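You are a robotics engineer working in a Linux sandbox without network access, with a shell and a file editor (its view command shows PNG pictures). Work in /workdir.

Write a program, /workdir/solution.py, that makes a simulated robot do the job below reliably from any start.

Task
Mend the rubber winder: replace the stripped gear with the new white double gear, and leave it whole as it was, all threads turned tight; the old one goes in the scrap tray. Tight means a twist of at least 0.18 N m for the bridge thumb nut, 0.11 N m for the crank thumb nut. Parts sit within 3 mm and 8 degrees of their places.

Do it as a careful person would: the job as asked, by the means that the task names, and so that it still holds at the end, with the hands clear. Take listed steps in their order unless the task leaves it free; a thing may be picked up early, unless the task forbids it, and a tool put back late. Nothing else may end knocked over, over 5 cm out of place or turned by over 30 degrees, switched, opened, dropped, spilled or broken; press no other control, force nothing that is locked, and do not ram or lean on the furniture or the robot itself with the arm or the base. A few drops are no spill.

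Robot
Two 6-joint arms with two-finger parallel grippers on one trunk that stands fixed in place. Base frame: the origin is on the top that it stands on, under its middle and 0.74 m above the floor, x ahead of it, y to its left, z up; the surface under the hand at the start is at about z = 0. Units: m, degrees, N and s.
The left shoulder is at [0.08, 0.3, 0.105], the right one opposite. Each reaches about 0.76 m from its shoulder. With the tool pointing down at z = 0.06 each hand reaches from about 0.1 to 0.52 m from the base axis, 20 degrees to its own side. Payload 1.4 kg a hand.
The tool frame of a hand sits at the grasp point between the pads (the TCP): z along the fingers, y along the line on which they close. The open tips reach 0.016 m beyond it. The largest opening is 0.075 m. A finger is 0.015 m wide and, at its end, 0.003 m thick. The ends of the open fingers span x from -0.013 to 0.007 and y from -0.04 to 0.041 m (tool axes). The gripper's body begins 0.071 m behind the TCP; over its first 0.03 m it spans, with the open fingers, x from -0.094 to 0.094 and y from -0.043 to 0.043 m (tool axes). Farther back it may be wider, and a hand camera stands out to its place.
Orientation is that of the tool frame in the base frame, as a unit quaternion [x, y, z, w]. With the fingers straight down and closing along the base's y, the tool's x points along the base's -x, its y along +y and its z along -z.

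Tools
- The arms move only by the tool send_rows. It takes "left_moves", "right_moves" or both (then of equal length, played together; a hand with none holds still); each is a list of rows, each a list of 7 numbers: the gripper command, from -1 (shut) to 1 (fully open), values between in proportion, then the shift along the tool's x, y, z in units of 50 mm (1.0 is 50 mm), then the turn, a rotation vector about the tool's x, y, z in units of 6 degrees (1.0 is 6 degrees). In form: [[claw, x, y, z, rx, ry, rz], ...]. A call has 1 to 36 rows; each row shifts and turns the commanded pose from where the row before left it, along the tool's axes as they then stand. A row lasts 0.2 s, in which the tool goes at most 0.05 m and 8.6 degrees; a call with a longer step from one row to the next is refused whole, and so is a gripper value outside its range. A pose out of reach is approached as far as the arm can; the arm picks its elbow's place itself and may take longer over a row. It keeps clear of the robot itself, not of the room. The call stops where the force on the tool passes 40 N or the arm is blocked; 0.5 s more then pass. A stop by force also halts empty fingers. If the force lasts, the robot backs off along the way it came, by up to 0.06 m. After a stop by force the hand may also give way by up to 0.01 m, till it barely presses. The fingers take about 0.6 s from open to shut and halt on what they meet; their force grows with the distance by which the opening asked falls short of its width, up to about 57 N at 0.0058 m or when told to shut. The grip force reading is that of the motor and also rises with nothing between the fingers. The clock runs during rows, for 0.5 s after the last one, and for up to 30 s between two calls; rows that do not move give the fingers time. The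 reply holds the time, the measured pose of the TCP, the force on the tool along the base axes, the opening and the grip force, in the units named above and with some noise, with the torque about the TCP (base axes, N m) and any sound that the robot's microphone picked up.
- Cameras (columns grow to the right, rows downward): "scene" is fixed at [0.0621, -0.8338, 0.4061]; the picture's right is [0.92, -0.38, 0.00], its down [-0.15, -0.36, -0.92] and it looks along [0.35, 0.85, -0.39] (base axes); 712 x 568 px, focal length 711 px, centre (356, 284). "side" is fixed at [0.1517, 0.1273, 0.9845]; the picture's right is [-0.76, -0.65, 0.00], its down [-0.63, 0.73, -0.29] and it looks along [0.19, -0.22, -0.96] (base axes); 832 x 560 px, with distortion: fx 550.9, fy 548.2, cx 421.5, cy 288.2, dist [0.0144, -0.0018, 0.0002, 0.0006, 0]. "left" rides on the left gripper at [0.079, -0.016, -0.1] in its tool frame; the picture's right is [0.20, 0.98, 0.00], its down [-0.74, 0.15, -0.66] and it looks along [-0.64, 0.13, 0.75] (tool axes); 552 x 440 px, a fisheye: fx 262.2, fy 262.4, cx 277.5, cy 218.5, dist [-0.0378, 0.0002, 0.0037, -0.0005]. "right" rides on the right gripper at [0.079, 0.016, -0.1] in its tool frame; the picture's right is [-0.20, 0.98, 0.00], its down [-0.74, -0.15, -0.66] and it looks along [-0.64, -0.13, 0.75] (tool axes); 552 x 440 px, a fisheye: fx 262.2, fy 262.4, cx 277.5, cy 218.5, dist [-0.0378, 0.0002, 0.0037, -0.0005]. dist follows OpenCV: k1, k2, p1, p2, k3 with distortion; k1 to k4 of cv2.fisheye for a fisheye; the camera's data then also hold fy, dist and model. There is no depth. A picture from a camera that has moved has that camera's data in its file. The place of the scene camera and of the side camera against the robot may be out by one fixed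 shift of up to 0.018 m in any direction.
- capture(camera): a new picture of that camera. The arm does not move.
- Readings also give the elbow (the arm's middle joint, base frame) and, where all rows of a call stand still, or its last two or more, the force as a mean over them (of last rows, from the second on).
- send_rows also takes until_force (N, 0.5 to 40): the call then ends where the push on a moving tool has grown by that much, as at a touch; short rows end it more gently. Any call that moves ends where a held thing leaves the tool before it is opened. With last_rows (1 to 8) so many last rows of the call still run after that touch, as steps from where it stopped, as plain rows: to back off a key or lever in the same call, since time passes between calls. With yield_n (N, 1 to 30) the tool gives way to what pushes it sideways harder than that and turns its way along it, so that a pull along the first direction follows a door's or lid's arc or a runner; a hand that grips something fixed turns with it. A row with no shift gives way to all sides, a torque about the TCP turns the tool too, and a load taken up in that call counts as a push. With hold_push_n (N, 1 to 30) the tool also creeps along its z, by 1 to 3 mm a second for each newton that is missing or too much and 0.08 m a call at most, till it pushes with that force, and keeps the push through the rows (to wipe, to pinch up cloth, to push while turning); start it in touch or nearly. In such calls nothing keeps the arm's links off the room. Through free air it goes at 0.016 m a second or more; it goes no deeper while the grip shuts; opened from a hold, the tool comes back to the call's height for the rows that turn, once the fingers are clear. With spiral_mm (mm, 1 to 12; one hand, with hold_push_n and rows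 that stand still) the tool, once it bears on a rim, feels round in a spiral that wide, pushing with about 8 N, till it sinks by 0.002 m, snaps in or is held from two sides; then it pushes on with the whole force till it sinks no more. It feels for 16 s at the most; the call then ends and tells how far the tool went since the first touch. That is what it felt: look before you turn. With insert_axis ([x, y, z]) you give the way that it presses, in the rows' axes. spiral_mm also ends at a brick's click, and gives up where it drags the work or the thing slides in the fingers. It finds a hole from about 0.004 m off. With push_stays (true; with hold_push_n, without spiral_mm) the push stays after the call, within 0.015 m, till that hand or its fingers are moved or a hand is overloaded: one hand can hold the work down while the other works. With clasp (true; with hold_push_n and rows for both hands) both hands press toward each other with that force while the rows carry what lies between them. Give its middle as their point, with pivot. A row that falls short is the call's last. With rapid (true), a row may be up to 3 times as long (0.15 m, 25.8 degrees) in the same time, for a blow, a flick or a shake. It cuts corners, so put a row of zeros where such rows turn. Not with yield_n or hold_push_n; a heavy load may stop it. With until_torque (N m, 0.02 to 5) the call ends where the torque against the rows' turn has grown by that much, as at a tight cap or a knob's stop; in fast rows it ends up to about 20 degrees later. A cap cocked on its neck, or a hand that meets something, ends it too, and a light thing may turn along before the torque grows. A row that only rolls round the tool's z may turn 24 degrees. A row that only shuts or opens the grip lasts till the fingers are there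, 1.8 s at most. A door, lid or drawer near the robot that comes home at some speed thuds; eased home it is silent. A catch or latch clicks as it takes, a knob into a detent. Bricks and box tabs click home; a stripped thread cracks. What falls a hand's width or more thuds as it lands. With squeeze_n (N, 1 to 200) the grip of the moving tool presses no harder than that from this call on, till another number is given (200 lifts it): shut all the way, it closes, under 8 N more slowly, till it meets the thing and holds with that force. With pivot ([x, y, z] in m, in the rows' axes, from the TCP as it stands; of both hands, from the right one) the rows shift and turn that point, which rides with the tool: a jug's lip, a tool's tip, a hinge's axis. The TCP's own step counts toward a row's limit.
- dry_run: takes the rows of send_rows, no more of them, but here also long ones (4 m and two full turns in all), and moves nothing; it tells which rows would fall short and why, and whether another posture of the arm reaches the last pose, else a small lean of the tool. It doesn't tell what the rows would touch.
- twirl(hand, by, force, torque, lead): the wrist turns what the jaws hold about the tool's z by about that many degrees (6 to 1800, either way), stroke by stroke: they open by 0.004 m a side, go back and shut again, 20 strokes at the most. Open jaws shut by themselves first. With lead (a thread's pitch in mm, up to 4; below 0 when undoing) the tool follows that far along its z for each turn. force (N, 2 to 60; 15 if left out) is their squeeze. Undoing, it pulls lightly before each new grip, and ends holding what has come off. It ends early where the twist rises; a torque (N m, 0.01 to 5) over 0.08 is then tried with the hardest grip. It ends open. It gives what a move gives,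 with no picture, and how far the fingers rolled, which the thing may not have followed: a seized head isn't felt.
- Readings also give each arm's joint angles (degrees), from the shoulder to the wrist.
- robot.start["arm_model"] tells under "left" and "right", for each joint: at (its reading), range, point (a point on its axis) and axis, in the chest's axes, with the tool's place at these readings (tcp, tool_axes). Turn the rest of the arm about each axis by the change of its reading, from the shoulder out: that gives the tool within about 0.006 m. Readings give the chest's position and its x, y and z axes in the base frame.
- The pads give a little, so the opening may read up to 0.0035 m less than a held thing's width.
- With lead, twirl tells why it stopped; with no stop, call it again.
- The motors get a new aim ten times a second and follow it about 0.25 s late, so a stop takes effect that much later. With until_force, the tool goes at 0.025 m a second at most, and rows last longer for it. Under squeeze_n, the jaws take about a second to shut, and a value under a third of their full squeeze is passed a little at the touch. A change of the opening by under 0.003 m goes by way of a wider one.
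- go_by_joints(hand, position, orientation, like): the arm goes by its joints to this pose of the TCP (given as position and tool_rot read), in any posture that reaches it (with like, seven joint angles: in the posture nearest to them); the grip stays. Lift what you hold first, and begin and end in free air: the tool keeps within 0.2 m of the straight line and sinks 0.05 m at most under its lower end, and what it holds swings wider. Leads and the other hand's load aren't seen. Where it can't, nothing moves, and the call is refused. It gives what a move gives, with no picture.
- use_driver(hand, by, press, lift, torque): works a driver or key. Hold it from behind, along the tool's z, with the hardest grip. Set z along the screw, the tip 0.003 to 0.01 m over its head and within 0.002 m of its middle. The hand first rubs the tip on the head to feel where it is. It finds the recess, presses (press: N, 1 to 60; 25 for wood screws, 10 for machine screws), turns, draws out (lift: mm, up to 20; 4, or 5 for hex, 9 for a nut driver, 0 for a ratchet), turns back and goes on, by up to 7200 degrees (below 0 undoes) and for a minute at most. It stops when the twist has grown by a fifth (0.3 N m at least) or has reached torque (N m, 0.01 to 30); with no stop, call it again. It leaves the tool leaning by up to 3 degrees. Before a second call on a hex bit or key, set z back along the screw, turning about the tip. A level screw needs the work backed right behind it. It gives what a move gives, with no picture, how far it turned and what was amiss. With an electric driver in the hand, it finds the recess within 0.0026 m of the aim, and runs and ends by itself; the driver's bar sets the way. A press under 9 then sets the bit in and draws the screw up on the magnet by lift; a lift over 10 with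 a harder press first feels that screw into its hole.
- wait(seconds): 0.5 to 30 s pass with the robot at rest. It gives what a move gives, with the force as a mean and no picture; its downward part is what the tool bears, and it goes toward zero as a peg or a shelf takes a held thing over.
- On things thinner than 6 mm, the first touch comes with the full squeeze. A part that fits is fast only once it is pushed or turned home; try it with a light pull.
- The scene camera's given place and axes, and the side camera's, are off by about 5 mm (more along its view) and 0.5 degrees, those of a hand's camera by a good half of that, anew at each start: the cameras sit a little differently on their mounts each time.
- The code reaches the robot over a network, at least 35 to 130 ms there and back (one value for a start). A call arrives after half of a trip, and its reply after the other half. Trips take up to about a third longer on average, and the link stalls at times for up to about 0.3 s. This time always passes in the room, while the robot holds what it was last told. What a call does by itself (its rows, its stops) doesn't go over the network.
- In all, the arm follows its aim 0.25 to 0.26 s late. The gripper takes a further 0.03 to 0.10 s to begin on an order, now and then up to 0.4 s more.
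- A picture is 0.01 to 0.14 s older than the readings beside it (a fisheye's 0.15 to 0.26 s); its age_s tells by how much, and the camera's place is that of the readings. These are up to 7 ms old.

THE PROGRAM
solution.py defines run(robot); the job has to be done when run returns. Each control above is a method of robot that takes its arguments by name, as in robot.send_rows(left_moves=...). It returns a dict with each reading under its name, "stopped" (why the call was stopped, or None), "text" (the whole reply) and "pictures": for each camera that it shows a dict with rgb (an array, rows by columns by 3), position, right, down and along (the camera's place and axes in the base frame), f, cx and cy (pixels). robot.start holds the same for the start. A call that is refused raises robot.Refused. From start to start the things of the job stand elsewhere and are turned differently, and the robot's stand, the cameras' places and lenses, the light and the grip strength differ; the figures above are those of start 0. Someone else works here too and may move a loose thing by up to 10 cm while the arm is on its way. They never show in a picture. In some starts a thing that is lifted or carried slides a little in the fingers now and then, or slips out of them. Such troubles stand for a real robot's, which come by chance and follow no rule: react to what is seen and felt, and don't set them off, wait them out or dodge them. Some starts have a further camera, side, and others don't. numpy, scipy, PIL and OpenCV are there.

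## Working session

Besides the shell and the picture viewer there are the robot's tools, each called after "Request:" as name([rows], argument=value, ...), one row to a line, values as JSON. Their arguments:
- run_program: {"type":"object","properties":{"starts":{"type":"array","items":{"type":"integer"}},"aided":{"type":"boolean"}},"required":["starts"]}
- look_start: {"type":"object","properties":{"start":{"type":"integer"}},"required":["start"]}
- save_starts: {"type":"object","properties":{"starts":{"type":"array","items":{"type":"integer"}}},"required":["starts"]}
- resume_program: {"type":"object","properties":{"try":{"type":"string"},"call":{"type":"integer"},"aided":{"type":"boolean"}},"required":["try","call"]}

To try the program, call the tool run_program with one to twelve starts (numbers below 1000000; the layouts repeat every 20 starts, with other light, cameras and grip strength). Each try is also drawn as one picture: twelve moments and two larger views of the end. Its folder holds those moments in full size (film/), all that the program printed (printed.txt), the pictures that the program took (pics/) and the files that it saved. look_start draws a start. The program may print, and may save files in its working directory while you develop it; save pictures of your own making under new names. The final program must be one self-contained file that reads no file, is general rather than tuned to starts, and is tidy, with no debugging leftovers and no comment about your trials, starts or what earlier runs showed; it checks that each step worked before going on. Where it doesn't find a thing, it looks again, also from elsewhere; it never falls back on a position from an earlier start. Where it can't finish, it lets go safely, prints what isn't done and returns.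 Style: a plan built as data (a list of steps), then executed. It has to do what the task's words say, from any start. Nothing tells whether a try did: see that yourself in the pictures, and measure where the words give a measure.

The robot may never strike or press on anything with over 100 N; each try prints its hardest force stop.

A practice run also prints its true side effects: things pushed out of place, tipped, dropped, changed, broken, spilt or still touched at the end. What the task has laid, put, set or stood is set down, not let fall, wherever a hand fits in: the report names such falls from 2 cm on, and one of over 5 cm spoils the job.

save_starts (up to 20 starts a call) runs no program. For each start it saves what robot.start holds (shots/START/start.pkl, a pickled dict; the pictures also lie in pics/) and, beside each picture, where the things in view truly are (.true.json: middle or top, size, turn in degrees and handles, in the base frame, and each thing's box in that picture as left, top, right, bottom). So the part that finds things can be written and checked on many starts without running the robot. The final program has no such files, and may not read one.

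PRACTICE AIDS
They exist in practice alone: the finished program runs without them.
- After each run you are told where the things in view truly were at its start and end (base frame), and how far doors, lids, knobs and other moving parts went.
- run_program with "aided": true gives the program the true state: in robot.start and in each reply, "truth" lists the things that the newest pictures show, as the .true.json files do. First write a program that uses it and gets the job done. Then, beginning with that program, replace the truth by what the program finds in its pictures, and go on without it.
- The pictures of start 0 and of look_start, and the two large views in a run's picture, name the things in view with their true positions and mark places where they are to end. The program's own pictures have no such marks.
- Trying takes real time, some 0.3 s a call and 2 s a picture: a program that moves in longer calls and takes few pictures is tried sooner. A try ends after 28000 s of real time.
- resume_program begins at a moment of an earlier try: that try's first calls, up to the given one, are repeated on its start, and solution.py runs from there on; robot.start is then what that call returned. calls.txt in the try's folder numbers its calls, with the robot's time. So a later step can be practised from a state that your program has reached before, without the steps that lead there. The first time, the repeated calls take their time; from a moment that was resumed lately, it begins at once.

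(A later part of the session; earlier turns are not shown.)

View /workdir/start0/pics/000_scene.png

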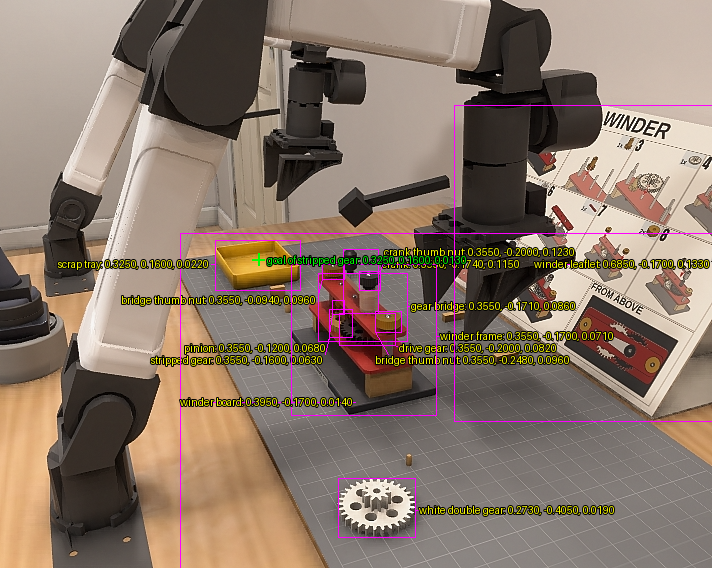

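```bash
cd /workdir; ls runs; ls runs/016_start14 | head -50; cat runs/016_start14/events.txt | head -230
```

```text
002_start0
003_start0
004_start0
005_start1
005_start2
005_start3
006_start0
006_start3
006_start6
007_start0
008_start0
009_start0
010_start0
010_start3
011_start0
012_start0
013_start0
014_start0
015_start0
016_start0
016_start1
016_start14
016_start2
calls.txt
core_used.py
events.txt
film
film.png
log.pkl
pics
printed.txt
solution.py
state_11.pkl
state_122.pkl
state_131.pkl
state_184.pkl
state_193.pkl
state_206.pkl
state_220.pkl
state_233.pkl
state_246.pkl
state_292.pkl
state_48.pkl
state_59.pkl
state_86.pkl
5 match new gear [-91.8 -179.6 9.0] y-78.2 t0.0 s0.80 c0.89 T[-92 -180 9.0] y102 t0
== survey None: call 11 t 27 cpu 12
13 match crank nut [0.4 -30.0 115.3] y0.0 t0.2 s0.86 c1.0 T[0 -30 116.0] y0 t0
13    miss [0.8 1.7] 0.3 000110
14    miss [-0.8 -0.6] 0.3 000000
15 match crank nut [0.1 -30.0 115.1] y-0.0 t0.2 s0.82 c1.0 T[0 -30 116.0] y0 t0
15    miss [0.1 -1.5] 0.1 000010
16    miss [-0.4 0.1] 0.1 000000
17 match crank nut [0.2 -30.0 115.2] y-0.0 t0.2 s0.89 c1.0 T[0 -30 116.0] y0 t0
17    miss [-0.1 -0.1] 0.1 000000
21 match crank nut [0.1 -30.0 116.7] y-0.0 t0.1 s0.68 c1.0 T[0 -30 117.0] y-152 t0
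28 match crank nut [0.1 -30.0 118.5] y-0.0 t0.1 s0.68 c1.0 T[0 -30 118.0] y111 t0
35 match crank nut [0.1 -30.0 120.3] y-0.0 t0.1 s0.76 c1.0 T[0 -30 120.0] y18 t0
42 match crank nut [0.1 -30.6 122.7] y-0.0 t0.1 s0.68 c1.0 T[0 -30 122.0] y-72 t0
48 match crank nut [-0.5 -29.4 128.4] y-0.0 t0.1 s0.82 c1.0 T[0 -31 130.0] y138 t0
== unscrew crank nut: call 48 t 137 cpu 16
50 grasp crank nut [-1.6 -30.0 140.4] y0.0 t0.6 s0.92/0.90 slid [-0.6 0.8 -1.2 0.8 0.5 -0.0] op20.5 T[-1 -31 142.0] y138 t1
53 grasp crank nut [96.8 -84.0 36.8] y-116.7 t4.1 s0.88/0.85 slid [1.0 0.1 -1.1 0.0 -0.4 -0.0] op20.5 T[95 -85 38.0] y21 t4
53    miss [-1.0 4.8] 0.3 000010
54    miss [-0.6 0.4] 0.3 100010
55    miss [-0.7 0.7] -0.2 000000
59 match crank nut [88.9 -80.9 9.0] y-116.2 t0.0 s0.87 c1.0 T[89 -81 9.0] y22 t0
== park crank nut: call 59 t 161 cpu 20
61 match crank [0.0 -30.0 88.8] y-0.3 t0.2 s0.74 c1.0 T[0 -30 89.5] y0 t3
61    miss [1.4 1.5] -0.3 000100
62    miss [-1.3 0.6] -0.3 000000
63 match crank [0.0 -29.4 88.4] y-0.4 t0.1 s0.67 c1.0 T[0 -30 89.5] y0 t3
63    miss [-0.8 0.8] -0.4 000000
66 match crank [0.6 -29.4 88.5] y0.1 t0.1 s0.53 c1.0 T[0 -30 89.5] y0 t2
68 grasp crank [-0.2 -29.6 140.2] y0.2 t0.4 s0.43/0.60 slid [0.4 3.9 -2.9 -0.3 0.1 -0.1] op18.8 T[0 -30 140.5] y0 t3
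70 grasp crank [-29.1 167.6 27.7] y0.0 t1.3 s0.64/0.64 slid [0.1 0.3 -0.2 0.1 0.1 0.1] op18.8 T[-31 162 31.5] y0 t2
70    miss [0.0 3.4] -0.0 000110
71    miss [0.8 0.6] -0.2 000100
72    miss [-1.0 -2.2] -0.2 000110
73    miss [0.7 0.4] -0.2 000100
74    miss [-0.2 -1.1] -0.2 000100
76 grasp crank [-30.2 170.5 27.7] y0.2 t1.4 s0.60/0.60 slid [0.1 0.3 -0.2 0.1 -0.0 0.1] op18.8 T[-32 166 31.5] y0 t2
76    miss [1.1 0.6] -0.2 000100
77    miss [-0.7 -1.3] -0.2 001100
78    miss [1.2 0.7] -0.2 000100
79    miss [-0.6 -1.2] -0.2 000100
80    miss [0.8 0.2] -0.2 000000
81 grasp crank [-29.5 171.4 31.1] y0.2 t1.5 s0.62/0.61 slid [0.1 0.2 -0.1 0.1 -0.0 0.0] op18.8 T[-31 166 35.5] y0 t2
81    miss [0.9 0.1] -0.2 000000
82 probe crank [-1.3 -1.2 -4.4 -0.7 0.4 0.2] F [-1.4, -1.2, -0.3]
86 match crank [-29.0 175.3 9.0] y4.3 t0.0 s0.35 c1.0 T[-29 190 9.5] y4 t0
== rest_crank crank: call 86 t 209 cpu 24
89 match left nut [0.0 76.0 88.2] y0.0 t0.1 s0.88 c1.0 T[0 76 89.0] y0 t0
89    miss [0.3 1.9] 0.3 000110
90    miss [-0.6 0.9] 0.3 000000
91 match left nut [0.1 76.0 88.3] y0.0 t0.1 s0.93 c1.0 T[0 76 89.0] y0 t0
91    miss [0.0 0.2] 0.2 000000
95 match left nut [-0.5 76.6 88.2] y0.0 t0.0 s0.87 c0.69 T[0 76 90.0] y-149 t0
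102 match left nut [-0.5 76.6 90.1] y0.0 t0.0 s0.90 c0.47 T[0 76 91.0] y122 t0
109 match left nut [-0.5 76.6 92.0] y0.0 t0.1 s0.86 c0.47 T[0 76 93.0] y32 t0
116 match left nut [-0.5 76.1 94.5] y-0.0 t0.1 s0.88 c0.66 T[0 76 95.0] y-59 t0
122 match left nut [-0.5 75.4 104.0] y-0.0 t0.3 s0.86 c0.66 T[-1 76 103.0] y151 t1
== unscrew left nut: call 122 t 323 cpu 28
124 grasp left nut [-2.0 74.2 111.8] y-0.0 t0.5 s0.85/0.90 slid [-0.6 0.7 -1.5 -0.5 -0.4 0.0] op24.4 T[-3 75 111.0] y151 t1
127 grasp left nut [144.5 -142.6 38.7] y-141.8 t3.9 s0.97/0.98 slid [1.2 -0.3 -1.5 0.1 0.2 0.0] op24.4 T[144 -143 38.0] y10 t4
127    miss [1.1 1.4] 0.3 000000
131 match left nut [138.9 -142.2 9.0] y-141.7 t0.0 s0.92 c1.0 T[139 -143 9.0] y10 t0
== park left nut: call 131 t 343 cpu 30
133 match right nut [0.0 -78.6 86.9] y0.0 t0.1 s0.92 c1.0 T[0 -78 89.0] y0 t0
133    miss [1.0 1.5] 0.3 000010
134    miss [0.8 0.1] 0.3 000000
135 match right nut [0.0 -78.6 86.9] y0.0 t0.1 s0.89 c1.0 T[0 -78 89.0] y0 t0
135    miss [1.4 -0.5] 0.2 000100
136    miss [0.6 -1.0] 0.1 000000
137 match right nut [0.0 -78.6 86.9] y0.0 t0.1 s0.90 c1.0 T[0 -78 89.0] y0 t0
137    miss [0.3 -0.4] 0.2 000000
141 match right nut [0.0 -77.9 89.2] y0.0 t0.1 s0.80 c1.0 T[0 -78 89.0] y125 t0
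148 match right nut [-0.6 -77.9 90.9] y0.0 t0.2 s0.73 c1.0 T[0 -78 90.0] y137 t0
155 match right nut [-0.6 -77.9 91.8] y0.0 t0.2 s0.75 c1.0 T[0 -78 91.0] y140 t0
162 match right nut [-0.6 -77.9 92.8] y0.0 t0.2 s0.79 c1.0 T[0 -78 92.0] y152 t0
169 match right nut [-0.6 -77.9 93.8] y0.0 t0.2 s0.82 c1.0 T[0 -78 93.0] y166 t0
176 match right nut [-0.6 -77.9 94.9] y0.0 t0.2 s0.72 c0.97 T[0 -78 94.0] y173 t0
184 match right nut [0.0 -77.9 99.9] y0.0 t0.1 s0.86 c1.0 T[0 -78 100.0] y62 t1
== unscrew right nut: call 184 t 472 cpu 35
186 grasp right nut [0.9 -77.6 110.7] y-0.0 t0.2 s0.74/0.78 slid [1.1 0.6 -1.5 0.2 -0.5 -0.0] op24.6 T[1 -78 110.0] y62 t1
188 grasp right nut [47.5 -143.7 34.2] y-32.4 t4.5 s0.88/0.88 slid [1.5 -0.2 -1.5 0.0 -0.9 -0.0] op24.6 T[47 -144 34.0] y30 t5
188    miss [-1.1 4.4] 0.5 100000
189    miss [-1.6 0.6] -0.2 000000
193 match right nut [43.3 -139.8 9.0] y-31.9 t0.0 s0.95 c1.0 T[43 -140 9.0] y30 t0
== park right nut: call 193 t 486 cpu 36
195 match bridge [-0.1 -1.0 83.9] y-0.1 t0.2 s0.79 c1.0 T[0 -1 84.5] y0 t0
195    miss [0.5 0.2] 0.1 000000
198 match bridge [-0.1 -0.4 84.1] y0.0 t0.2 s0.87 c1.0 T[0 -1 84.5] y0 t0
200 grasp bridge [-1.6 -1.1 137.5] y0.1 t0.5 s0.83/0.84 slid [0.0 0.0 -0.0 0.1 -0.0 -0.1] op34.9 T[-2 -2 137.5] y0 t1
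202 grasp bridge [93.6 -141.8 46.7] y-91.2 t3.6 s0.92/0.93 slid [0.1 0.1 0.0 -0.0 -0.1 0.1] op34.9 T[93 -142 46.5] y-91 t4
202    miss [1.9 0.7] -0.2 000000
206 match bridge [89.4 -141.7 23.0] y-91.3 t0.0 s0.96 c1.0 T[89 -142 23.5] y-91 t0
== park bridge: call 206 t 516 cpu 39
208 match spacer [-0.6 9.4 74.7] y0.0 t0.1 s0.69 c1.0 T[-1 10 73.0] y0 t0
208    miss [-0.4 0.2] -0.0 000000
211 match spacer [0.0 10.0 74.7] y0.0 t0.0 s0.00 c1.0 T[0 10 73.0] y0 t0
213 grasp spacer [-1.7 9.1 99.6] y0.0 t0.1 s0.61/0.73 slid [0.1 0.2 -0.3 -6.5 2.4 -0.1] op11.6 T[-2 10 98.0] y0 t0
215 grasp spacer [-91.5 4.8 36.4] y-35.7 t6.6 s0.51/0.64 slid [0.1 -0.0 -0.6 -5.1 7.7 -0.1] op11.6 T[-91 5 35.0] y-35 t7
215    miss [-0.5 0.7] 0.1 011100
216    miss [-0.0 0.8] -0.0 000000
220 match spacer [-98.0 0.7 9.0] y-35.8 t0.0 s0.69 c1.0 T[-99 0 9.0] y-35 t0
== park spacer: call 220 t 543 cpu 42
222 match drive gear [-0.0 -30.0 53.1] y0.5 t0.1 s0.68 c0.97 T[0 -30 53.0] y1 t0
222    miss [0.3 0.5] 0.3 000000
225 match drive gear [-0.0 -29.9 53.3] y-0.5 t0.2 s0.63 c0.95 T[0 -30 53.0] y0 t0
227 grasp drive gear [-1.6 -30.4 138.8] y-0.5 t0.2 s0.59/0.57 slid [1.0 0.6 -1.1 0.2 0.1 0.4] op16.0 T[-2 -30 139.0] y0 t0
229 grasp drive gear [-90.5 -67.3 36.7] y-2.8 t7.6 s0.59/0.62 slid [1.1 0.4 -0.8 0.3 -0.1 0.3] op16.0 T[-94 -69 36.0] y-2 t8
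229    miss [1.8 0.6] -0.0 000000
233 match drive gear [-101.9 -69.5 9.0] y-2.1 t0.0 s0.62 c1.0 T[-102 -70 9.0] y-2 t0
== park drive gear: call 233 t 567 cpu 46
235 match old gear [-0.0 10.0 53.2] y-0.2 t0.1 s0.61 c0.91 T[0 10 53.0] y0 t0
235    miss [-0.5 0.8] -0.2 000000
238 match old gear [-0.0 10.6 52.5] y-0.1 t0.0 s0.54 c0.84 T[0 10 53.0] y0 t0
240 grasp old gear [-0.3 10.7 98.2] y-0.1 t0.1 s0.50/0.50 slid [-0.1 -0.2 0.0 -0.6 0.2 -0.1] op21.8 T[-1 10 99.0] y0 t0
242 grasp old gear [-95.2 115.1 34.9] y-21.0 t5.0 s0.53/0.54 slid [-0.1 -0.1 0.0 -0.2 0.2 -0.0] op21.8 T[-96 114 35.0] y-21 t5
242    miss [-0.3 0.5] -0.0 000000
246 match old gear [-100.4 109.1 9.0] y-20.9 t0.0 s0.64 c1.0 T[-101 109 9.0] y-21 t0
== park old gear: call 246 t 592 cpu 49
248 match new gear [-91.9 -179.6 9.0] y-78.1 t0.0 s0.76 c0.88 T[-92 -180 9.0] y102 t0
248    miss [-3.6 -1.5] -0.1 000110
249    miss [-0.6 -0.3] 0.0 000000
250 match new gear [-91.8 -179.6 9.0] y-78.2 t0.0 s0.77 c0.89 T[-92 -180 9.0] y102 t0
250    miss [-0.9 -1.3] -0.1 000010
251    miss [-1.0 -0.2] -0.2 000000
252 match new gear [-91.8 -179.6 9.0] y-78.1 t0.0 s0.76 c0.9 T[-92 -180 9.0] y102 t0
252    miss [-0.9 -0.7] -0.4 000010
253    miss [-1.0 0.0] -0.6 000000
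254 match new gear [-91.8 -179.6 9.0] y-78.1 t0.0 s0.77 c0.85 T[-92 -180 9.0] y102 t0
254    miss [-0.7 0.3] -0.6 000000
257 match new gear [-92.1 -180.3 9.0] y-78.5 t0.0 s0.62 c0.8 T[-92 -181 9.0] y102 t2
259 grasp new gear [-90.7 -181.0 29.8] y-78.2 t0.2 s0.61/0.70 slid [0.2 0.1 0.5 -0.1 -1.8 0.1] op21.5 T[-91 -181 30.0] y102 t2
261 grasp new gear [-0.3 6.8 99.1] y-0.3 t2.0 s0.60/0.67 slid [-0.0 0.2 0.5 1.7 -0.5 0.1] op21.5 T[-1 6 99.0] y-180 t3
261    miss [0.5 3.3] 0.3 001110
262    miss [0.6 1.0] 0.1 000110
263    miss [-1.1 -0.2] 0.0 000100
264    miss [-0.6 -0.3] 0.0 000100
265    miss [-0.1 -0.1] 0.0 000000
266 grasp new gear [0.2 10.1 100.4] y-0.1 t2.1 s0.61/0.67 slid [-0.0 0.2 0.4 1.6 -0.4 0.1] op21.4 T[0 10 101.0] y-180 t3
266    miss [-0.0 -0.0] 0.1 000000
268 grasp new gear [-0.4 9.9 86.7] y-0.0 t0.5 s0.59/0.62 slid [-0.0 0.1 0.4 1.4 -0.3 0.1] op21.4 T[0 10 87.0] y-180 t1
268 probe new gear [-0.4 -0.1 -4.3 -0.4 0.3 -0.0] F [-0.8, -1.2, -0.1]
269 seat new gear [-0.2 -0.0 0.9 0.1 -0.2 0.4] F [1.3, 1.0, 4.2]
272 match new gear [-0.6 10.0 53.8] y1.1 t0.0 s0.80 c0.46 T[0 10 53.0] y-179 t0
272 TROUBLE the new gear does not sit in its place
274 match new gear [-0.5 10.6 53.1] y1.2 t0.1 s0.77 c0.53 T[0 10 53.0] y-179 t0
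274    miss [1.1 1.8] 0.7 000110
275    miss [0.2 -0.1] 0.6 000000
276 match new gear [-0.6 10.0 53.7] y1.1 t0.0 s0.76 c0.46 T[0 10 53.0] y-179 t0
282 match new gear [-163.1 171.9 9.0] y-87.3 t0.0 s0.15 c0.51 T[0 10 53.0] y-179 t0
282 match new gear [-165.6 154.3 9.0] y-75.3 t0.0 s0.10 c0.56 T[0 10 53.0] y-179 t0
282 match new gear [-159.5 161.4 9.0] y-89.7 t0.0 s0.18 c0.47 T[0 10 53.0] y-179 t0
284 match new gear [-170.7 349.2 9.0] y32.7 t0.0 s0.16 c0.92 T[0 10 53.0] y-179 t0
284 match new gear [-170.3 154.6 9.0] y71.1 t0.0 s0.13 c0.54 T[0 10 53.0] y-179 t0
286 match new gear [-165.3 -328.9 9.0] y46.7 t0.0 s0.13 c0.7 T[0 10 53.0] y-179 t0
286 match new gear [-159.8 -240.9 9.0] y-19.6 t0.0 s0.15 c0.49 T[0 10 53.0] y-179 t0
288 match new gear [-189.1 -109.5 9.0] y-22.6 t0.0 s0.13 c0.92 T[0 10 53.0] y-179 t0
288 match new gear [-184.7 -101.3 9.0] y-39.9 t0.0 s0.13 c0.87 T[0 10 53.0] y-179 t0
288 match new gear [-184.8 -193.6 9.0] y-86.6 t0.0 s0.15 c0.83 T[0 10 53.0] y-179 t0
288 match new gear [-188.6 -284.7 9.0] y-88.4 t0.0 s0.13 c0.78 T[0 10 53.0] y-179 t0
288 match new gear [-192.0 -294.7 9.0] y51.2 t0.0 s0.10 c0.79 T[0 10 53.0] y-179 t0
290 match new gear [-30.2 -462.4 9.0] y59.7 t0.0 s0.12 c0.67 T[0 10 53.0] y-179 t0
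290 match new gear [-95.1 -453.6 9.0] y51.4 t0.0 s0.18 c0.64 T[0 10 53.0] y-179 t0
290 match new gear [-15.2 -463.7 9.0] y-35.6 t0.0 s0.14 c0.49 T[0 10 53.0] y-179 t0
290 match new gear [-114.0 -449.8 9.0] y89.9 t0.0 s0.13 c0.71 T[0 10 53.0] y-179 t0
292 match new gear [-150.5 -294.6 9.0] y-9.8 t0.0 s0.14 c0.4 T[0 10 53.0] y-179 t0
292 TROUBLE the new gear is not to be found
== gave up: call 292 t 724 cpu 116
```

```bash
cd /workdir; grep -E "spin|force|==|TROUBLE|SAYS" runs/016_start2/events.txt | cut -c1-170; echo; for s in 0 1; do grep -E "==|TROUBLE|SAYS" runs/016_start$s/events.txt | cut -c1-200; done
```

```text
== survey None: call 11 t 24 cpu 9
== unscrew crank nut: call 46 t 129 cpu 13
== put_on crank nut: call 75 t 172 cpu 20
79 spin up 5.71 tool y23.1 z138.6 tw 0.029 op 36.3 gf 0.1 T[0 -30 122.0] y36 t0
82 spin up 4.95 tool y-80.6 z142.0 tw -0.071 op 21.2 gf 9.9 T[0 -30 121.0] y-172 t0
85 spin up 4.41 tool y-81.0 z140.7 tw -0.041 op 21.5 gf 10.8 T[0 -30 121.0] y-20 t0
88 spin up 3.82 tool y-81.3 z140.0 tw -0.059 op 21.2 gf 10.8 T[0 -30 120.0] y131 t0
91 spin up 3.95 tool y-81.4 z138.9 tw -0.050 op 21.2 gf 10.2 T[0 -30 120.0] y-77 t0
94 spin up 2.61 tool y-81.5 z139.1 tw -0.041 op 21.1 gf 10.6 T[0 -30 119.0] y75 t0
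97 spin up 2.08 tool y-81.2 z138.9 tw -0.061 op 21.0 gf 10.7 T[0 -30 119.0] y-132 t0
100 spin up 2.22 tool y-81.3 z136.6 tw -0.040 op 21.3 gf 6.0 T[0 -30 118.0] y23 t0
103 spin up 0.90 tool y-81.3 z137.8 tw -0.041 op 21.1 gf 10.7 T[0 -30 117.0] y174 t0
106 spin up 1.11 tool y-81.0 z135.6 tw -0.030 op 21.1 gf 5.6 T[0 -30 117.0] y-35 t0
109 spin up -0.21 tool y-81.5 z136.7 tw -0.061 op 21.1 gf 5.6 T[0 -30 116.0] y115 t0
114 force 4 asked 107.1 tw0 -0.052 tool y106.8 z131.9 tw -0.052 op 21.1 gf 6.2 T[0 -30 116.0] y95 t0
117 force 4 asked 87.1 tw0 -0.042 tool y87.6 z131.9 tw -0.042 op 21.1 gf 6.2 T[0 -30 116.0] y76 t0
120 force 4 asked 67.1 tw0 -0.081 tool y68.1 z131.7 tw -0.081 op 21.1 gf 5.8 T[0 -30 116.0] y57 t0
123 force 4 asked 47.1 tw0 -0.089 tool y47.8 z131.7 tw -0.089 op 21.6 gf 5.6 T[0 -30 116.0] y53 t0
126 force 4 asked 27.1 tw0 -0.151 tool y27.8 z131.8 tw -0.151 op 21.5 gf 5.0 T[0 -30 116.0] y53 t0
129 force 4 asked 7.1 tw0 -0.041 tool y7.6 z132.2 tw -0.041 op 21.3 gf 3.2 T[0 -30 116.0] y53 t0
132 force 4 asked -12.9 tw0 -0.080 tool y-12.4 z132.4 tw -0.080 op 21.6 gf 5.0 T[0 -30 116.0] y53 t0
135 force 4 asked -32.9 tw0 -0.080 tool y-32.3 z132.5 tw -0.080 op 21.6 gf 5.3 T[0 -30 116.0] y53 t0
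138 force 6 asked -42.9 tw0 -0.082 tool y-42.4 z132.6 tw -0.082 op 21.5 gf 5.4 T[0 -30 116.0] y53 t0
141 force 9 asked -52.9 tw0 -0.128 tool y-52.1 z132.7 tw -0.128 op 20.9 gf 8.3 T[0 -30 116.0] y52 t0
144 force 13 asked -62.9 tw0 -0.179 tool y-61.6 z132.7 tw -0.179 op 21.0 gf 14.3 T[0 -30 116.0] y43 t0
147 force 18 asked -72.9 tw0 -0.211 tool y-71.5 z132.7 tw -0.211 op 21.0 gf 15.0 T[0 -30 116.0] y37 t0
150 force 25 asked -82.9 tw0 -0.312 tool y-81.2 z132.7 tw -0.312 op 20.9 gf 26.3 T[0 -30 116.0] y34 t0
== screw crank nut: call 153 t 322 cpu 30
== unscrew left nut: call 191 t 427 cpu 33
== put_on left nut: call 207 t 451 cpu 36
211 spin up 4.87 tool y40.7 z115.1 tw 0.020 op 39.6 gf 0.0 T[0 76 95.0] y-22 t0
214 spin up 4.56 tool y-28.2 z112.7 tw -0.019 op 24.9 gf 5.8 T[0 76 94.0] y167 t0
217 spin up 4.87 tool y-28.3 z111.9 tw -0.058 op 25.3 gf 6.9 T[0 76 94.0] y-8 t0
220 spin up 4.40 tool y-28.7 z112.0 tw -0.061 op 25.2 gf 11.2 T[0 76 94.0] y178 t0
223 spin up 3.86 tool y-28.3 z112.4 tw -0.038 op 25.2 gf 10.6 T[0 76 93.0] y6 t0
226 spin up 3.42 tool y-28.7 z112.1 tw -0.058 op 24.7 gf 8.7 T[0 76 93.0] y-165 t0
229 spin up 2.92 tool y-28.6 z110.7 tw -0.049 op 25.1 gf 6.6 T[0 76 92.0] y20 t0
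232 spin up 2.43 tool y-28.4 z110.3 tw -0.047 op 24.9 gf 13.4 T[0 76 92.0] y-154 t0
235 spin up 1.24 tool y-28.4 z110.0 tw -0.068 op 24.9 gf 14.5 T[0 76 91.0] y33 t0
238 spin up 1.52 tool y-28.5 z108.8 tw -0.078 op 25.1 gf 9.1 T[0 76 91.0] y-135 t0
241 spin up 0.99 tool y-29.0 z108.8 tw -0.049 op 25.2 gf 7.3 T[0 76 90.0] y50 t0
244 spin up 0.56 tool y-28.3 z107.8 tw -0.058 op 25.0 gf 11.3 T[0 76 90.0] y-124 t0
247 spin up -0.68 tool y-19.0 z108.1 tw -0.039 op 25.4 gf 11.0 T[0 76 89.0] y72 t0
252 force 4 asked 124.7 tw0 -0.071 tool y124.9 z106.9 tw -0.071 op 25.3 gf 6.6 T[0 76 89.0] y53 t0
255 force 4 asked 104.7 tw0 -0.041 tool y105.1 z106.6 tw -0.041 op 24.9 gf 5.6 T[0 76 89.0] y33 t0
258 force 4 asked 84.7 tw0 -0.080 tool y85.1 z106.6 tw -0.080 op 24.9 gf 6.4 T[0 76 89.0] y12 t0
261 force 4 asked 64.7 tw0 -0.040 tool y65.2 z106.5 tw -0.040 op 24.9 gf 5.8 T[0 76 89.0] y-8 t0
264 force 4 asked 44.7 tw0 -0.090 tool y45.7 z106.5 tw -0.090 op 24.9 gf 6.0 T[0 76 89.0] y-27 t0
267 force 4 asked 24.7 tw0 -0.070 tool y25.4 z106.6 tw -0.070 op 25.5 gf 5.5 T[0 76 89.0] y-32 t0
270 force 4 asked 4.7 tw0 -0.059 tool y5.6 z106.6 tw -0.059 op 25.0 gf 5.1 T[0 76 89.0] y-32 t0
273 force 4 asked -15.3 tw0 -0.031 tool y-15.0 z106.6 tw -0.031 op 25.2 gf 3.8 T[0 76 89.0] y-32 t0
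276 force 6 asked -25.3 tw0 -0.081 tool y-24.4 z106.5 tw -0.081 op 25.2 gf 5.2 T[0 76 89.0] y-32 t0
279 force 9 asked -35.3 tw0 -0.060 tool y-34.6 z106.5 tw -0.060 op 25.7 gf 5.8 T[0 76 89.0] y-32 t0
282 force 13 asked -45.3 tw0 -0.092 tool y-44.7 z106.5 tw -0.092 op 25.0 gf 10.9 T[0 76 89.0] y-32 t0
285 force 18 asked -55.3 tw0 -0.209 tool y-53.4 z106.5 tw -0.209 op 24.7 gf 15.1 T[0 76 89.0] y-38 t0
288 force 25 asked -65.3 tw0 -0.380 tool y-63.0 z106.5 tw -0.380 op 24.4 gf 25.4 T[0 76 89.0] y-45 t0
== screw left nut: call 291 t 605 cpu 49

== survey None: call 11 t 24 cpu 9
== unscrew crank nut: call 44 t 130 cpu 13
== park crank nut: call 54 t 152 cpu 17
== rest_crank crank: call 97 t 221 cpu 24
== unscrew left nut: call 133 t 334 cpu 27
== park left nut: call 147 t 364 cpu 30
== unscrew right nut: call 201 t 502 cpu 35
== park right nut: call 209 t 515 cpu 37
== park bridge: call 225 t 550 cpu 40
== park spacer: call 241 t 580 cpu 44
== park drive gear: call 259 t 614 cpu 47
273 SAYS stopped in row 15 (right hand): the held thing left the tool; the commanded pose is now the measured one | []
273 TROUBLE the right arm was stopped: stopped in row 15 (right hand): the held thing left the tool; the commanded pose is now the measured one
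275 TROUBLE the old gear has slipped out
== gave up: call 275 t 645 cpu 50
== survey None: call 11 t 24 cpu 9
== unscrew crank nut: call 44 t 129 cpu 13
== park crank nut: call 53 t 150 cpu 17
== rest_crank crank: call 71 t 180 cpu 21
== unscrew left nut: call 109 t 296 cpu 25
== park left nut: call 119 t 317 cpu 27
== unscrew right nut: call 178 t 459 cpu 32
181 SAYS stopped in row 12 (right hand): the held thing left the tool; the commanded pose is now the measured one | ['heard: thud']
181 TROUBLE the right arm was stopped: stopped in row 12 (right hand): the held thing left the tool; the commanded pose is now the measured one
183 TROUBLE the right nut has slipped out
== gave up: call 183 t 468 cpu 33
```

```bash
cd /workdir; grep -A3 -E "force 25" runs/016_start2/events.txt | cut -c1-170; sed -n '/== unscrew crank nut/,/== put_on crank nut/p' runs/016_start2/events.txt | cut -c1-170; sed -n '/== park crank nut/,/== rest_crank/p' runs/016_start0/events.txt | cut -c1-170;  sed -n '/== park crank nut/,/== rest_crank/p' runs/016_start1/events.txt | cut -c1-170
```

```text
150 force 25 asked -82.9 tw0 -0.312 tool y-81.2 z132.7 tw -0.312 op 20.9 gf 26.3 T[0 -30 116.0] y34 t0
153 match crank nut [0.0 -29.9 115.2] y-105.3 t0.1 s0.92 c1.0 T[0 -30 116.0] y35 t0
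== screw crank nut: call 153 t 322 cpu 30
155 match left nut [-0.0 76.5 89.1] y-0.0 t0.1 s0.93 c1.0 T[0 76 89.0] y0 t0
--
288 force 25 asked -65.3 tw0 -0.380 tool y-63.0 z106.5 tw -0.380 op 24.4 gf 25.4 T[0 76 89.0] y-45 t0
291 match left nut [0.1 77.1 89.6] y-105.1 t0.1 s0.86 c1.0 T[0 76 89.0] y-45 t0
== screw left nut: call 291 t 605 cpu 49
== unscrew crank nut: call 46 t 129 cpu 13
48 grasp crank nut [-1.7 -31.0 140.8] y0.0 t0.2 s0.62/0.75 slid [-1.3 1.6 -2.8 0.1 -0.0 0.0] op20.5 T[-3 -31 140.0] y141 t1
51 grasp crank nut [-1.2 -33.3 141.3] y-105.6 t1.9 s0.83/0.85 slid [-1.2 -0.3 1.0 -0.9 1.8 -0.0] op20.4 T[-3 -34 144.0] y36 t1
51    miss [0.5 2.8] 0.3 100110
52    miss [-0.2 1.2] -0.2 000010
53    miss [-0.2 0.7] -0.2 000010
54    miss [-0.2 0.2] -0.1 000000
55 grasp crank nut [-1.0 -30.3 141.0] y-105.1 t2.2 s0.81/0.89 slid [-0.9 -0.2 0.8 -0.7 1.4 -0.0] op20.4 T[-3 -31 144.0] y37 t1
55    miss [0.4 -0.2] -0.3 000010
56    miss [0.3 -0.0] -0.3 000000
57 grasp crank nut [-1.1 -30.2 141.1] y-105.1 t2.2 s0.83/0.87 slid [-0.9 -0.2 0.8 -0.7 1.4 -0.0] op20.4 T[-3 -31 144.0] y37 t1
57    miss [0.4 -0.3] -0.3 000010
58    miss [0.4 0.2] -0.3 000000
59 grasp crank nut [-0.8 -30.9 141.1] y-105.1 t2.1 s0.83/0.90 slid [-1.1 -0.3 1.0 -0.9 1.8 -0.0] op20.4 T[-3 -32 144.0] y37 t1
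59    miss [0.2 0.4] -0.3 000000
61 grasp crank nut [0.8 -30.4 129.0] y-105.1 t0.7 s0.76/0.78 slid [-0.8 -0.3 0.9 -0.7 1.3 -0.0] op20.4 T[-1 -31 132.0] y37 t2
61 probe crank nut [0.3 -0.4 -3.0 -0.2 0.7 0.3] F [-0.9, 0.8, 1.1]
63 grasp crank nut [0.9 -30.3 139.3] y-105.1 t0.2 s0.82/0.87 slid [-0.9 -0.2 1.0 -0.6 1.2 -0.0] op20.4 T[-1 -31 142.0] y37 t1
65 grasp crank nut [-1.7 -31.6 142.3] y-105.5 t2.4 s0.85/0.87 slid [-0.9 -0.2 0.8 -0.7 1.4 -0.0] op20.4 T[-4 -32 145.0] y36 t2
65    miss [0.9 1.1] 0.2 000110
66    miss [0.4 0.2] 0.4 000000
67 grasp crank nut [-1.6 -29.7 141.8] y-105.5 t2.5 s0.78/0.87 slid [-1.1 -0.3 0.9 -0.9 1.9 -0.0] op20.4 T[-4 -31 144.0] y36 t2
67    miss [0.9 -0.8] 0.1 000010
68    miss [0.1 -0.4] 0.1 000000
69 grasp crank nut [-1.5 -30.2 141.8] y-105.5 t2.4 s0.88/0.92 slid [-1.3 -0.4 1.2 -1.0 2.2 -0.0] op20.4 T[-3 -31 145.0] y36 t2
69    miss [0.8 -0.3] 0.1 000000
71 grasp crank nut [1.1 -29.3 126.8] y-105.5 t1.0 s0.82/0.82 slid [-0.6 -0.2 0.8 -0.5 0.9 -0.0] op20.4 T[0 -30 130.0] y36 t2
71 probe crank nut [0.6 0.7 -5.2 -0.2 1.0 -0.1] F [-1.3, -1.0, -0.3]
72 seat crank nut [1.2 0.9 4.8 0.1 -0.0 -0.0] F [3.5, 1.8, 1.0]
75 match crank nut [-0.1 -29.8 121.5] y-105.3 t0.1 s0.87 c1.0 T[0 -30 122.0] y36 t0
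== put_on crank nut: call 75 t 172 cpu 20
== park crank nut: call 54 t 152 cpu 17
56 match crank [0.5 -29.4 88.0] y-0.2 t0.3 s0.66 c1.0 T[0 -30 89.5] y0 t3
56    miss [1.7 3.8] -0.1 010110
57    miss [-2.0 -0.6] -0.0 010100
58    miss [-2.5 -0.2] -0.1 100110
59    miss [0.0 1.4] -0.4 010010
60    miss [0.5 -0.2] -0.4 010000
62 match crank [0.0 -30.0 88.7] y-0.9 t0.0 s0.63 c1.0 T[0 -30 89.5] y0 t3
62    miss [0.5 -0.7] -1.3 011101
63    miss [-0.5 -1.2] -0.1 000000
64 match crank [-0.0 -30.6 89.2] y-0.8 t0.1 s0.59 c1.0 T[0 -30 89.5] y0 t3
64    miss [-0.6 -1.9] -0.2 000010
65    miss [-1.0 -0.8] -0.2 000000
66 match crank [0.0 -29.4 88.6] y-0.8 t0.0 s0.60 c1.0 T[0 -30 89.5] y0 t3
66    miss [-0.8 0.1] -0.2 000000
69 match crank [0.0 -30.6 89.4] y-0.3 t0.0 s0.55 c1.0 T[0 -30 89.5] y0 t2
71 grasp crank [-1.1 -31.0 138.7] y-0.1 t0.7 s0.42/0.49 slid [0.1 1.3 -1.7 -1.9 0.4 0.3] op18.8 T[-1 -30 138.5] y0 t3
73 grasp crank [-30.9 166.7 27.3] y-0.0 t1.2 s0.42/0.60 slid [0.2 1.0 -1.5 -1.8 0.4 0.2] op18.8 T[-31 168 27.5] y0 t3
73    miss [1.5 3.0] -0.2 111110
74    miss [-0.3 1.0] 0.2 000010
75    miss [0.5 -0.2] 0.1 000000
76 grasp crank [-29.7 171.5 30.7] y-0.1 t1.4 s0.54/0.55 slid [0.3 1.5 -0.7 0.5 -0.0 -0.0] op18.8 T[-30 170 33.5] y0 t1
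76    miss [1.1 -0.1] 0.1 000010
77    miss [0.7 0.3] 0.2 000000
78 grasp crank [-29.1 171.0 30.6] y-0.2 t1.4 s0.55/0.56 slid [0.3 1.8 -0.9 0.6 -0.1 -0.0] op18.8 T[-30 170 33.5] y0 t1
78    miss [0.5 0.4] 0.2 000000
79 probe crank [-1.1 -0.6 -3.0 -0.3 0.4 -0.1] F [-1.9, -3.8, 2.3]
81 grasp crank [-28.8 173.0 31.1] y-0.1 t1.3 s0.54/0.55 slid [0.3 1.8 -0.9 0.6 -0.1 0.0] op18.8 T[-30 172 33.5] y0 t1
81    miss [0.2 -1.5] 0.1 000110
82    miss [0.0 0.6] 0.2 000000
83 grasp crank [-28.6 171.5 30.7] y-0.1 t1.2 s0.54/0.58 slid [0.2 1.7 -0.7 0.6 -0.0 0.0] op18.8 T[-30 170 32.5] y0 t1
83    miss [0.0 -0.1] 0.1 000000
84 probe crank [-0.8 -0.0 -2.5 -0.9 0.1 -0.1] F [-1.2, -2.0, 2.7]
86 grasp crank [-28.7 170.7 30.7] y-0.1 t1.3 s0.54/0.56 slid [0.2 1.8 -0.8 0.7 -0.0 -0.0] op18.8 T[-29 168 33.5] y0 t1
86    miss [0.1 0.8] 0.1 000000
87 probe crank [-0.9 -1.1 -2.6 -0.3 0.6 -0.1] F [-0.8, -0.5, 2.4]
89 grasp crank [-28.8 172.9 30.4] y0.0 t1.5 s0.55/0.53 slid [0.2 1.6 -0.7 0.6 -0.0 -0.0] op18.8 T[-30 172 32.5] y0 t1
89    miss [0.2 -1.5] -0.0 000110
90    miss [0.9 1.6] 0.0 000100
91    miss [-0.6 -0.2] -0.1 000000
92 grasp crank [-28.3 171.9 30.2] y0.1 t1.5 s0.54/0.57 slid [0.2 1.8 -0.8 0.6 0.0 -0.0] op18.8 T[-29 170 32.5] y0 t1
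92    miss [-0.4 -0.5] -0.1 000000
93 probe crank [-0.0 0.2 -4.3 -0.7 -0.0 0.1] F [-0.8, -1.0, 0.4]
97 match crank [-31.0 168.1 9.0] y-0.6 t0.0 s0.55 c1.0 T[-31 170 9.5] y0 t0
== rest_crank crank: call 97 t 221 cpu 24
== park crank nut: call 53 t 150 cpu 17
55 match crank [0.0 -30.6 89.4] y-1.2 t0.0 s0.57 c1.0 T[0 -30 89.5] y0 t3
55    miss [0.4 -1.8] -1.4 000011
56    miss [0.2 -0.2] 0.2 000000
57 match crank [0.1 -29.4 88.5] y-0.9 t0.0 s0.52 c1.0 T[0 -30 89.5] y0 t3
57    miss [0.6 1.0] 0.5 000000
60 match crank [-0.6 -29.4 88.7] y1.9 t0.1 s0.39 c1.0 T[-1 -30 89.5] y0 t2
62 grasp crank [0.6 -28.9 140.9] y-0.2 t0.1 s0.42/0.58 slid [0.1 4.0 -2.9 -0.2 -0.1 0.8] op18.9 T[0 -30 141.5] y0 t3
64 grasp crank [-26.1 169.9 27.6] y0.2 t0.8 s0.61/0.62 slid [0.1 0.0 -0.0 0.0 -0.0 0.1] op18.9 T[-27 166 31.5] y0 t2
64    miss [-3.2 1.0] -0.2 010110
65    miss [-0.1 0.6] -0.4 000000
66 grasp crank [-29.5 170.9 29.7] y0.4 t1.1 s0.63/0.62 slid [0.0 0.1 0.0 0.1 0.0 0.0] op18.9 T[-30 166 33.5] y0 t1
66    miss [0.4 0.3] -0.4 000000
67 probe crank [-1.2 -0.7 -4.5 -0.4 1.2 0.3] F [-2.3, -3.2, 0.2]
71 match crank [-28.7 175.1 9.0] y1.3 t0.0 s0.51 c1.0 T[-29 171 9.5] y2 t0
== rest_crank crank: call 71 t 180 cpu 21
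```

```bash
cd /workdir; tail -c 1500 runs/016_start2/calls.txt; cat runs/016_start2/printed.txt | tail -20; ls runs/016_start2/pics | head; cat shots/0/pics/*right*.true.json 2>/dev/null | head -c 1500
```

```text
_rows
222 485.7 s send_rows
223 485.8 s capture
224 489.6 s send_rows
225 493.4 s send_rows
226 493.5 s capture
227 497.4 s send_rows
228 501.0 s send_rows
229 501.1 s capture
230 505.2 s send_rows
231 508.8 s send_rows
232 508.9 s capture
233 512.8 s send_rows
234 516.4 s send_rows
235 516.5 s capture
236 520.5 s send_rows
237 524.1 s send_rows
238 524.2 s capture
239 528.2 s send_rows
240 531.9 s send_rows
241 531.9 s capture
242 535.8 s send_rows
243 539.4 s send_rows
244 539.5 s capture
245 543.5 s send_rows
246 547.1 s send_rows
247 547.2 s capture
248 551.2 s send_rows
249 552.8 s send_rows
250 554.9 s send_rows
251 557.2 s send_rows
252 557.3 s capture
253 558.9 s send_rows
254 561.2 s send_rows
255 561.3 s capture
256 562.9 s send_rows
257 565.3 s send_rows
258 565.3 s capture
259 566.8 s send_rows
260 569.2 s send_rows
261 569.3 s capture
262 570.7 s send_rows
263 573.1 s send_rows
264 573.1 s capture
265 574.6 s send_rows
266 577.0 s send_rows
267 577.0 s capture
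268 578.6 s send_rows
269 581.0 s send_rows
270 581.0 s capture
271 582.6 s send_rows
272 585.0 s send_rows
273 585.0 s capture
274 586.5 s send_rows
275 588.3 s send_rows
276 588.4 s capture
277 589.9 s send_rows
278 591.7 s send_rows
279 591.7 s capture
280 593.2 s send_rows
281 595.0 s send_rows
282 595.1 s capture
283 596.8 s send_rows
284 598.6 s send_rows
285 598.6 s capture
286 600.2 s send_rows
287 602.0 s send_rows
288 602.0 s capture
289 603.9 s send_rows
290 605.0 s send_rows
291 605.1 s capture
done 605.0
000_left.json
000_left.png
000_right.json
000_right.png
000_scene.json
000_scene.png
000_side.json
000_side.png
003_right.json
003_right.png
{"time_s": 0.0, "things": [{"name": "pinion", "centre": [0.355, -0.12, 0.068], "size": [0.023, 0.023, 0.03], "yaw": -90.0, "tilt": 0, "foot_top_z": [0.053, 0.083]}, {"name": "white double gear", "centre": [0.273, -0.405, 0.019], "size": [0.063, 0.063, 0.02], "yaw": 171.0, "tilt": 0, "foot_top_z": [0.009, 0.029], "box": [63, -13, 165, 91]}, {"name": "drive gear", "centre": [0.355, -0.2, 0.082], "size": [0.063, 0.063, 0.058], "yaw": -90.0, "tilt": 0, "foot_top_z": [0.053, 0.111], "box": [360, 22, 462, 135]}, {"name": "gear bridge", "centre": [0.355, -0.171, 0.086], "size": [0.18, 0.036, 0.005], "yaw": -90.0, "tilt": 0, "foot_top_z": [0.084, 0.089], "box": [310, -1, 559, 167]}, {"name": "crank", "centre": [0.355, -0.174, 0.115], "size": [0.07, 0.02, 0.051], "yaw": -90.0, "tilt": 2, "foot_top_z": [0.088, 0.142], "box": [402, 54, 551, 153]}, {"name": "bridge thumb nut", "centre": [0.355, -0.094, 0.096], "size": [0.026, 0.026, 0.014], "yaw": -90.0, "tilt": 0, "foot_top_z": [0.089, 0.103], "box": [514, 68, 551, 119]}, {"name": "bridge thumb nut", "centre": [0.355, -0.248, 0.096], "size": [0.026, 0.026, 0.014], "yaw": -90.0, "tilt":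 0, "foot_top_z": [0.089, 0.103], "box": [322, 70, 383, 128]}, {"name": "crank thumb nut", "centre": [0.355, -0.2, 0.123], "size": [0.022, 0.022, 0.014], "yaw": -90.0, "tilt": 0, "foot_top_z": [0.116, 0.13], "box": [431, 80, 489, 144]}, {"name": "stripped gear", "centre": [0.355, -0.16, 0.063], "size": [0.063, 0.063, 0.02], "yaw": -90.0, "tilt": 0, "foot_t
```

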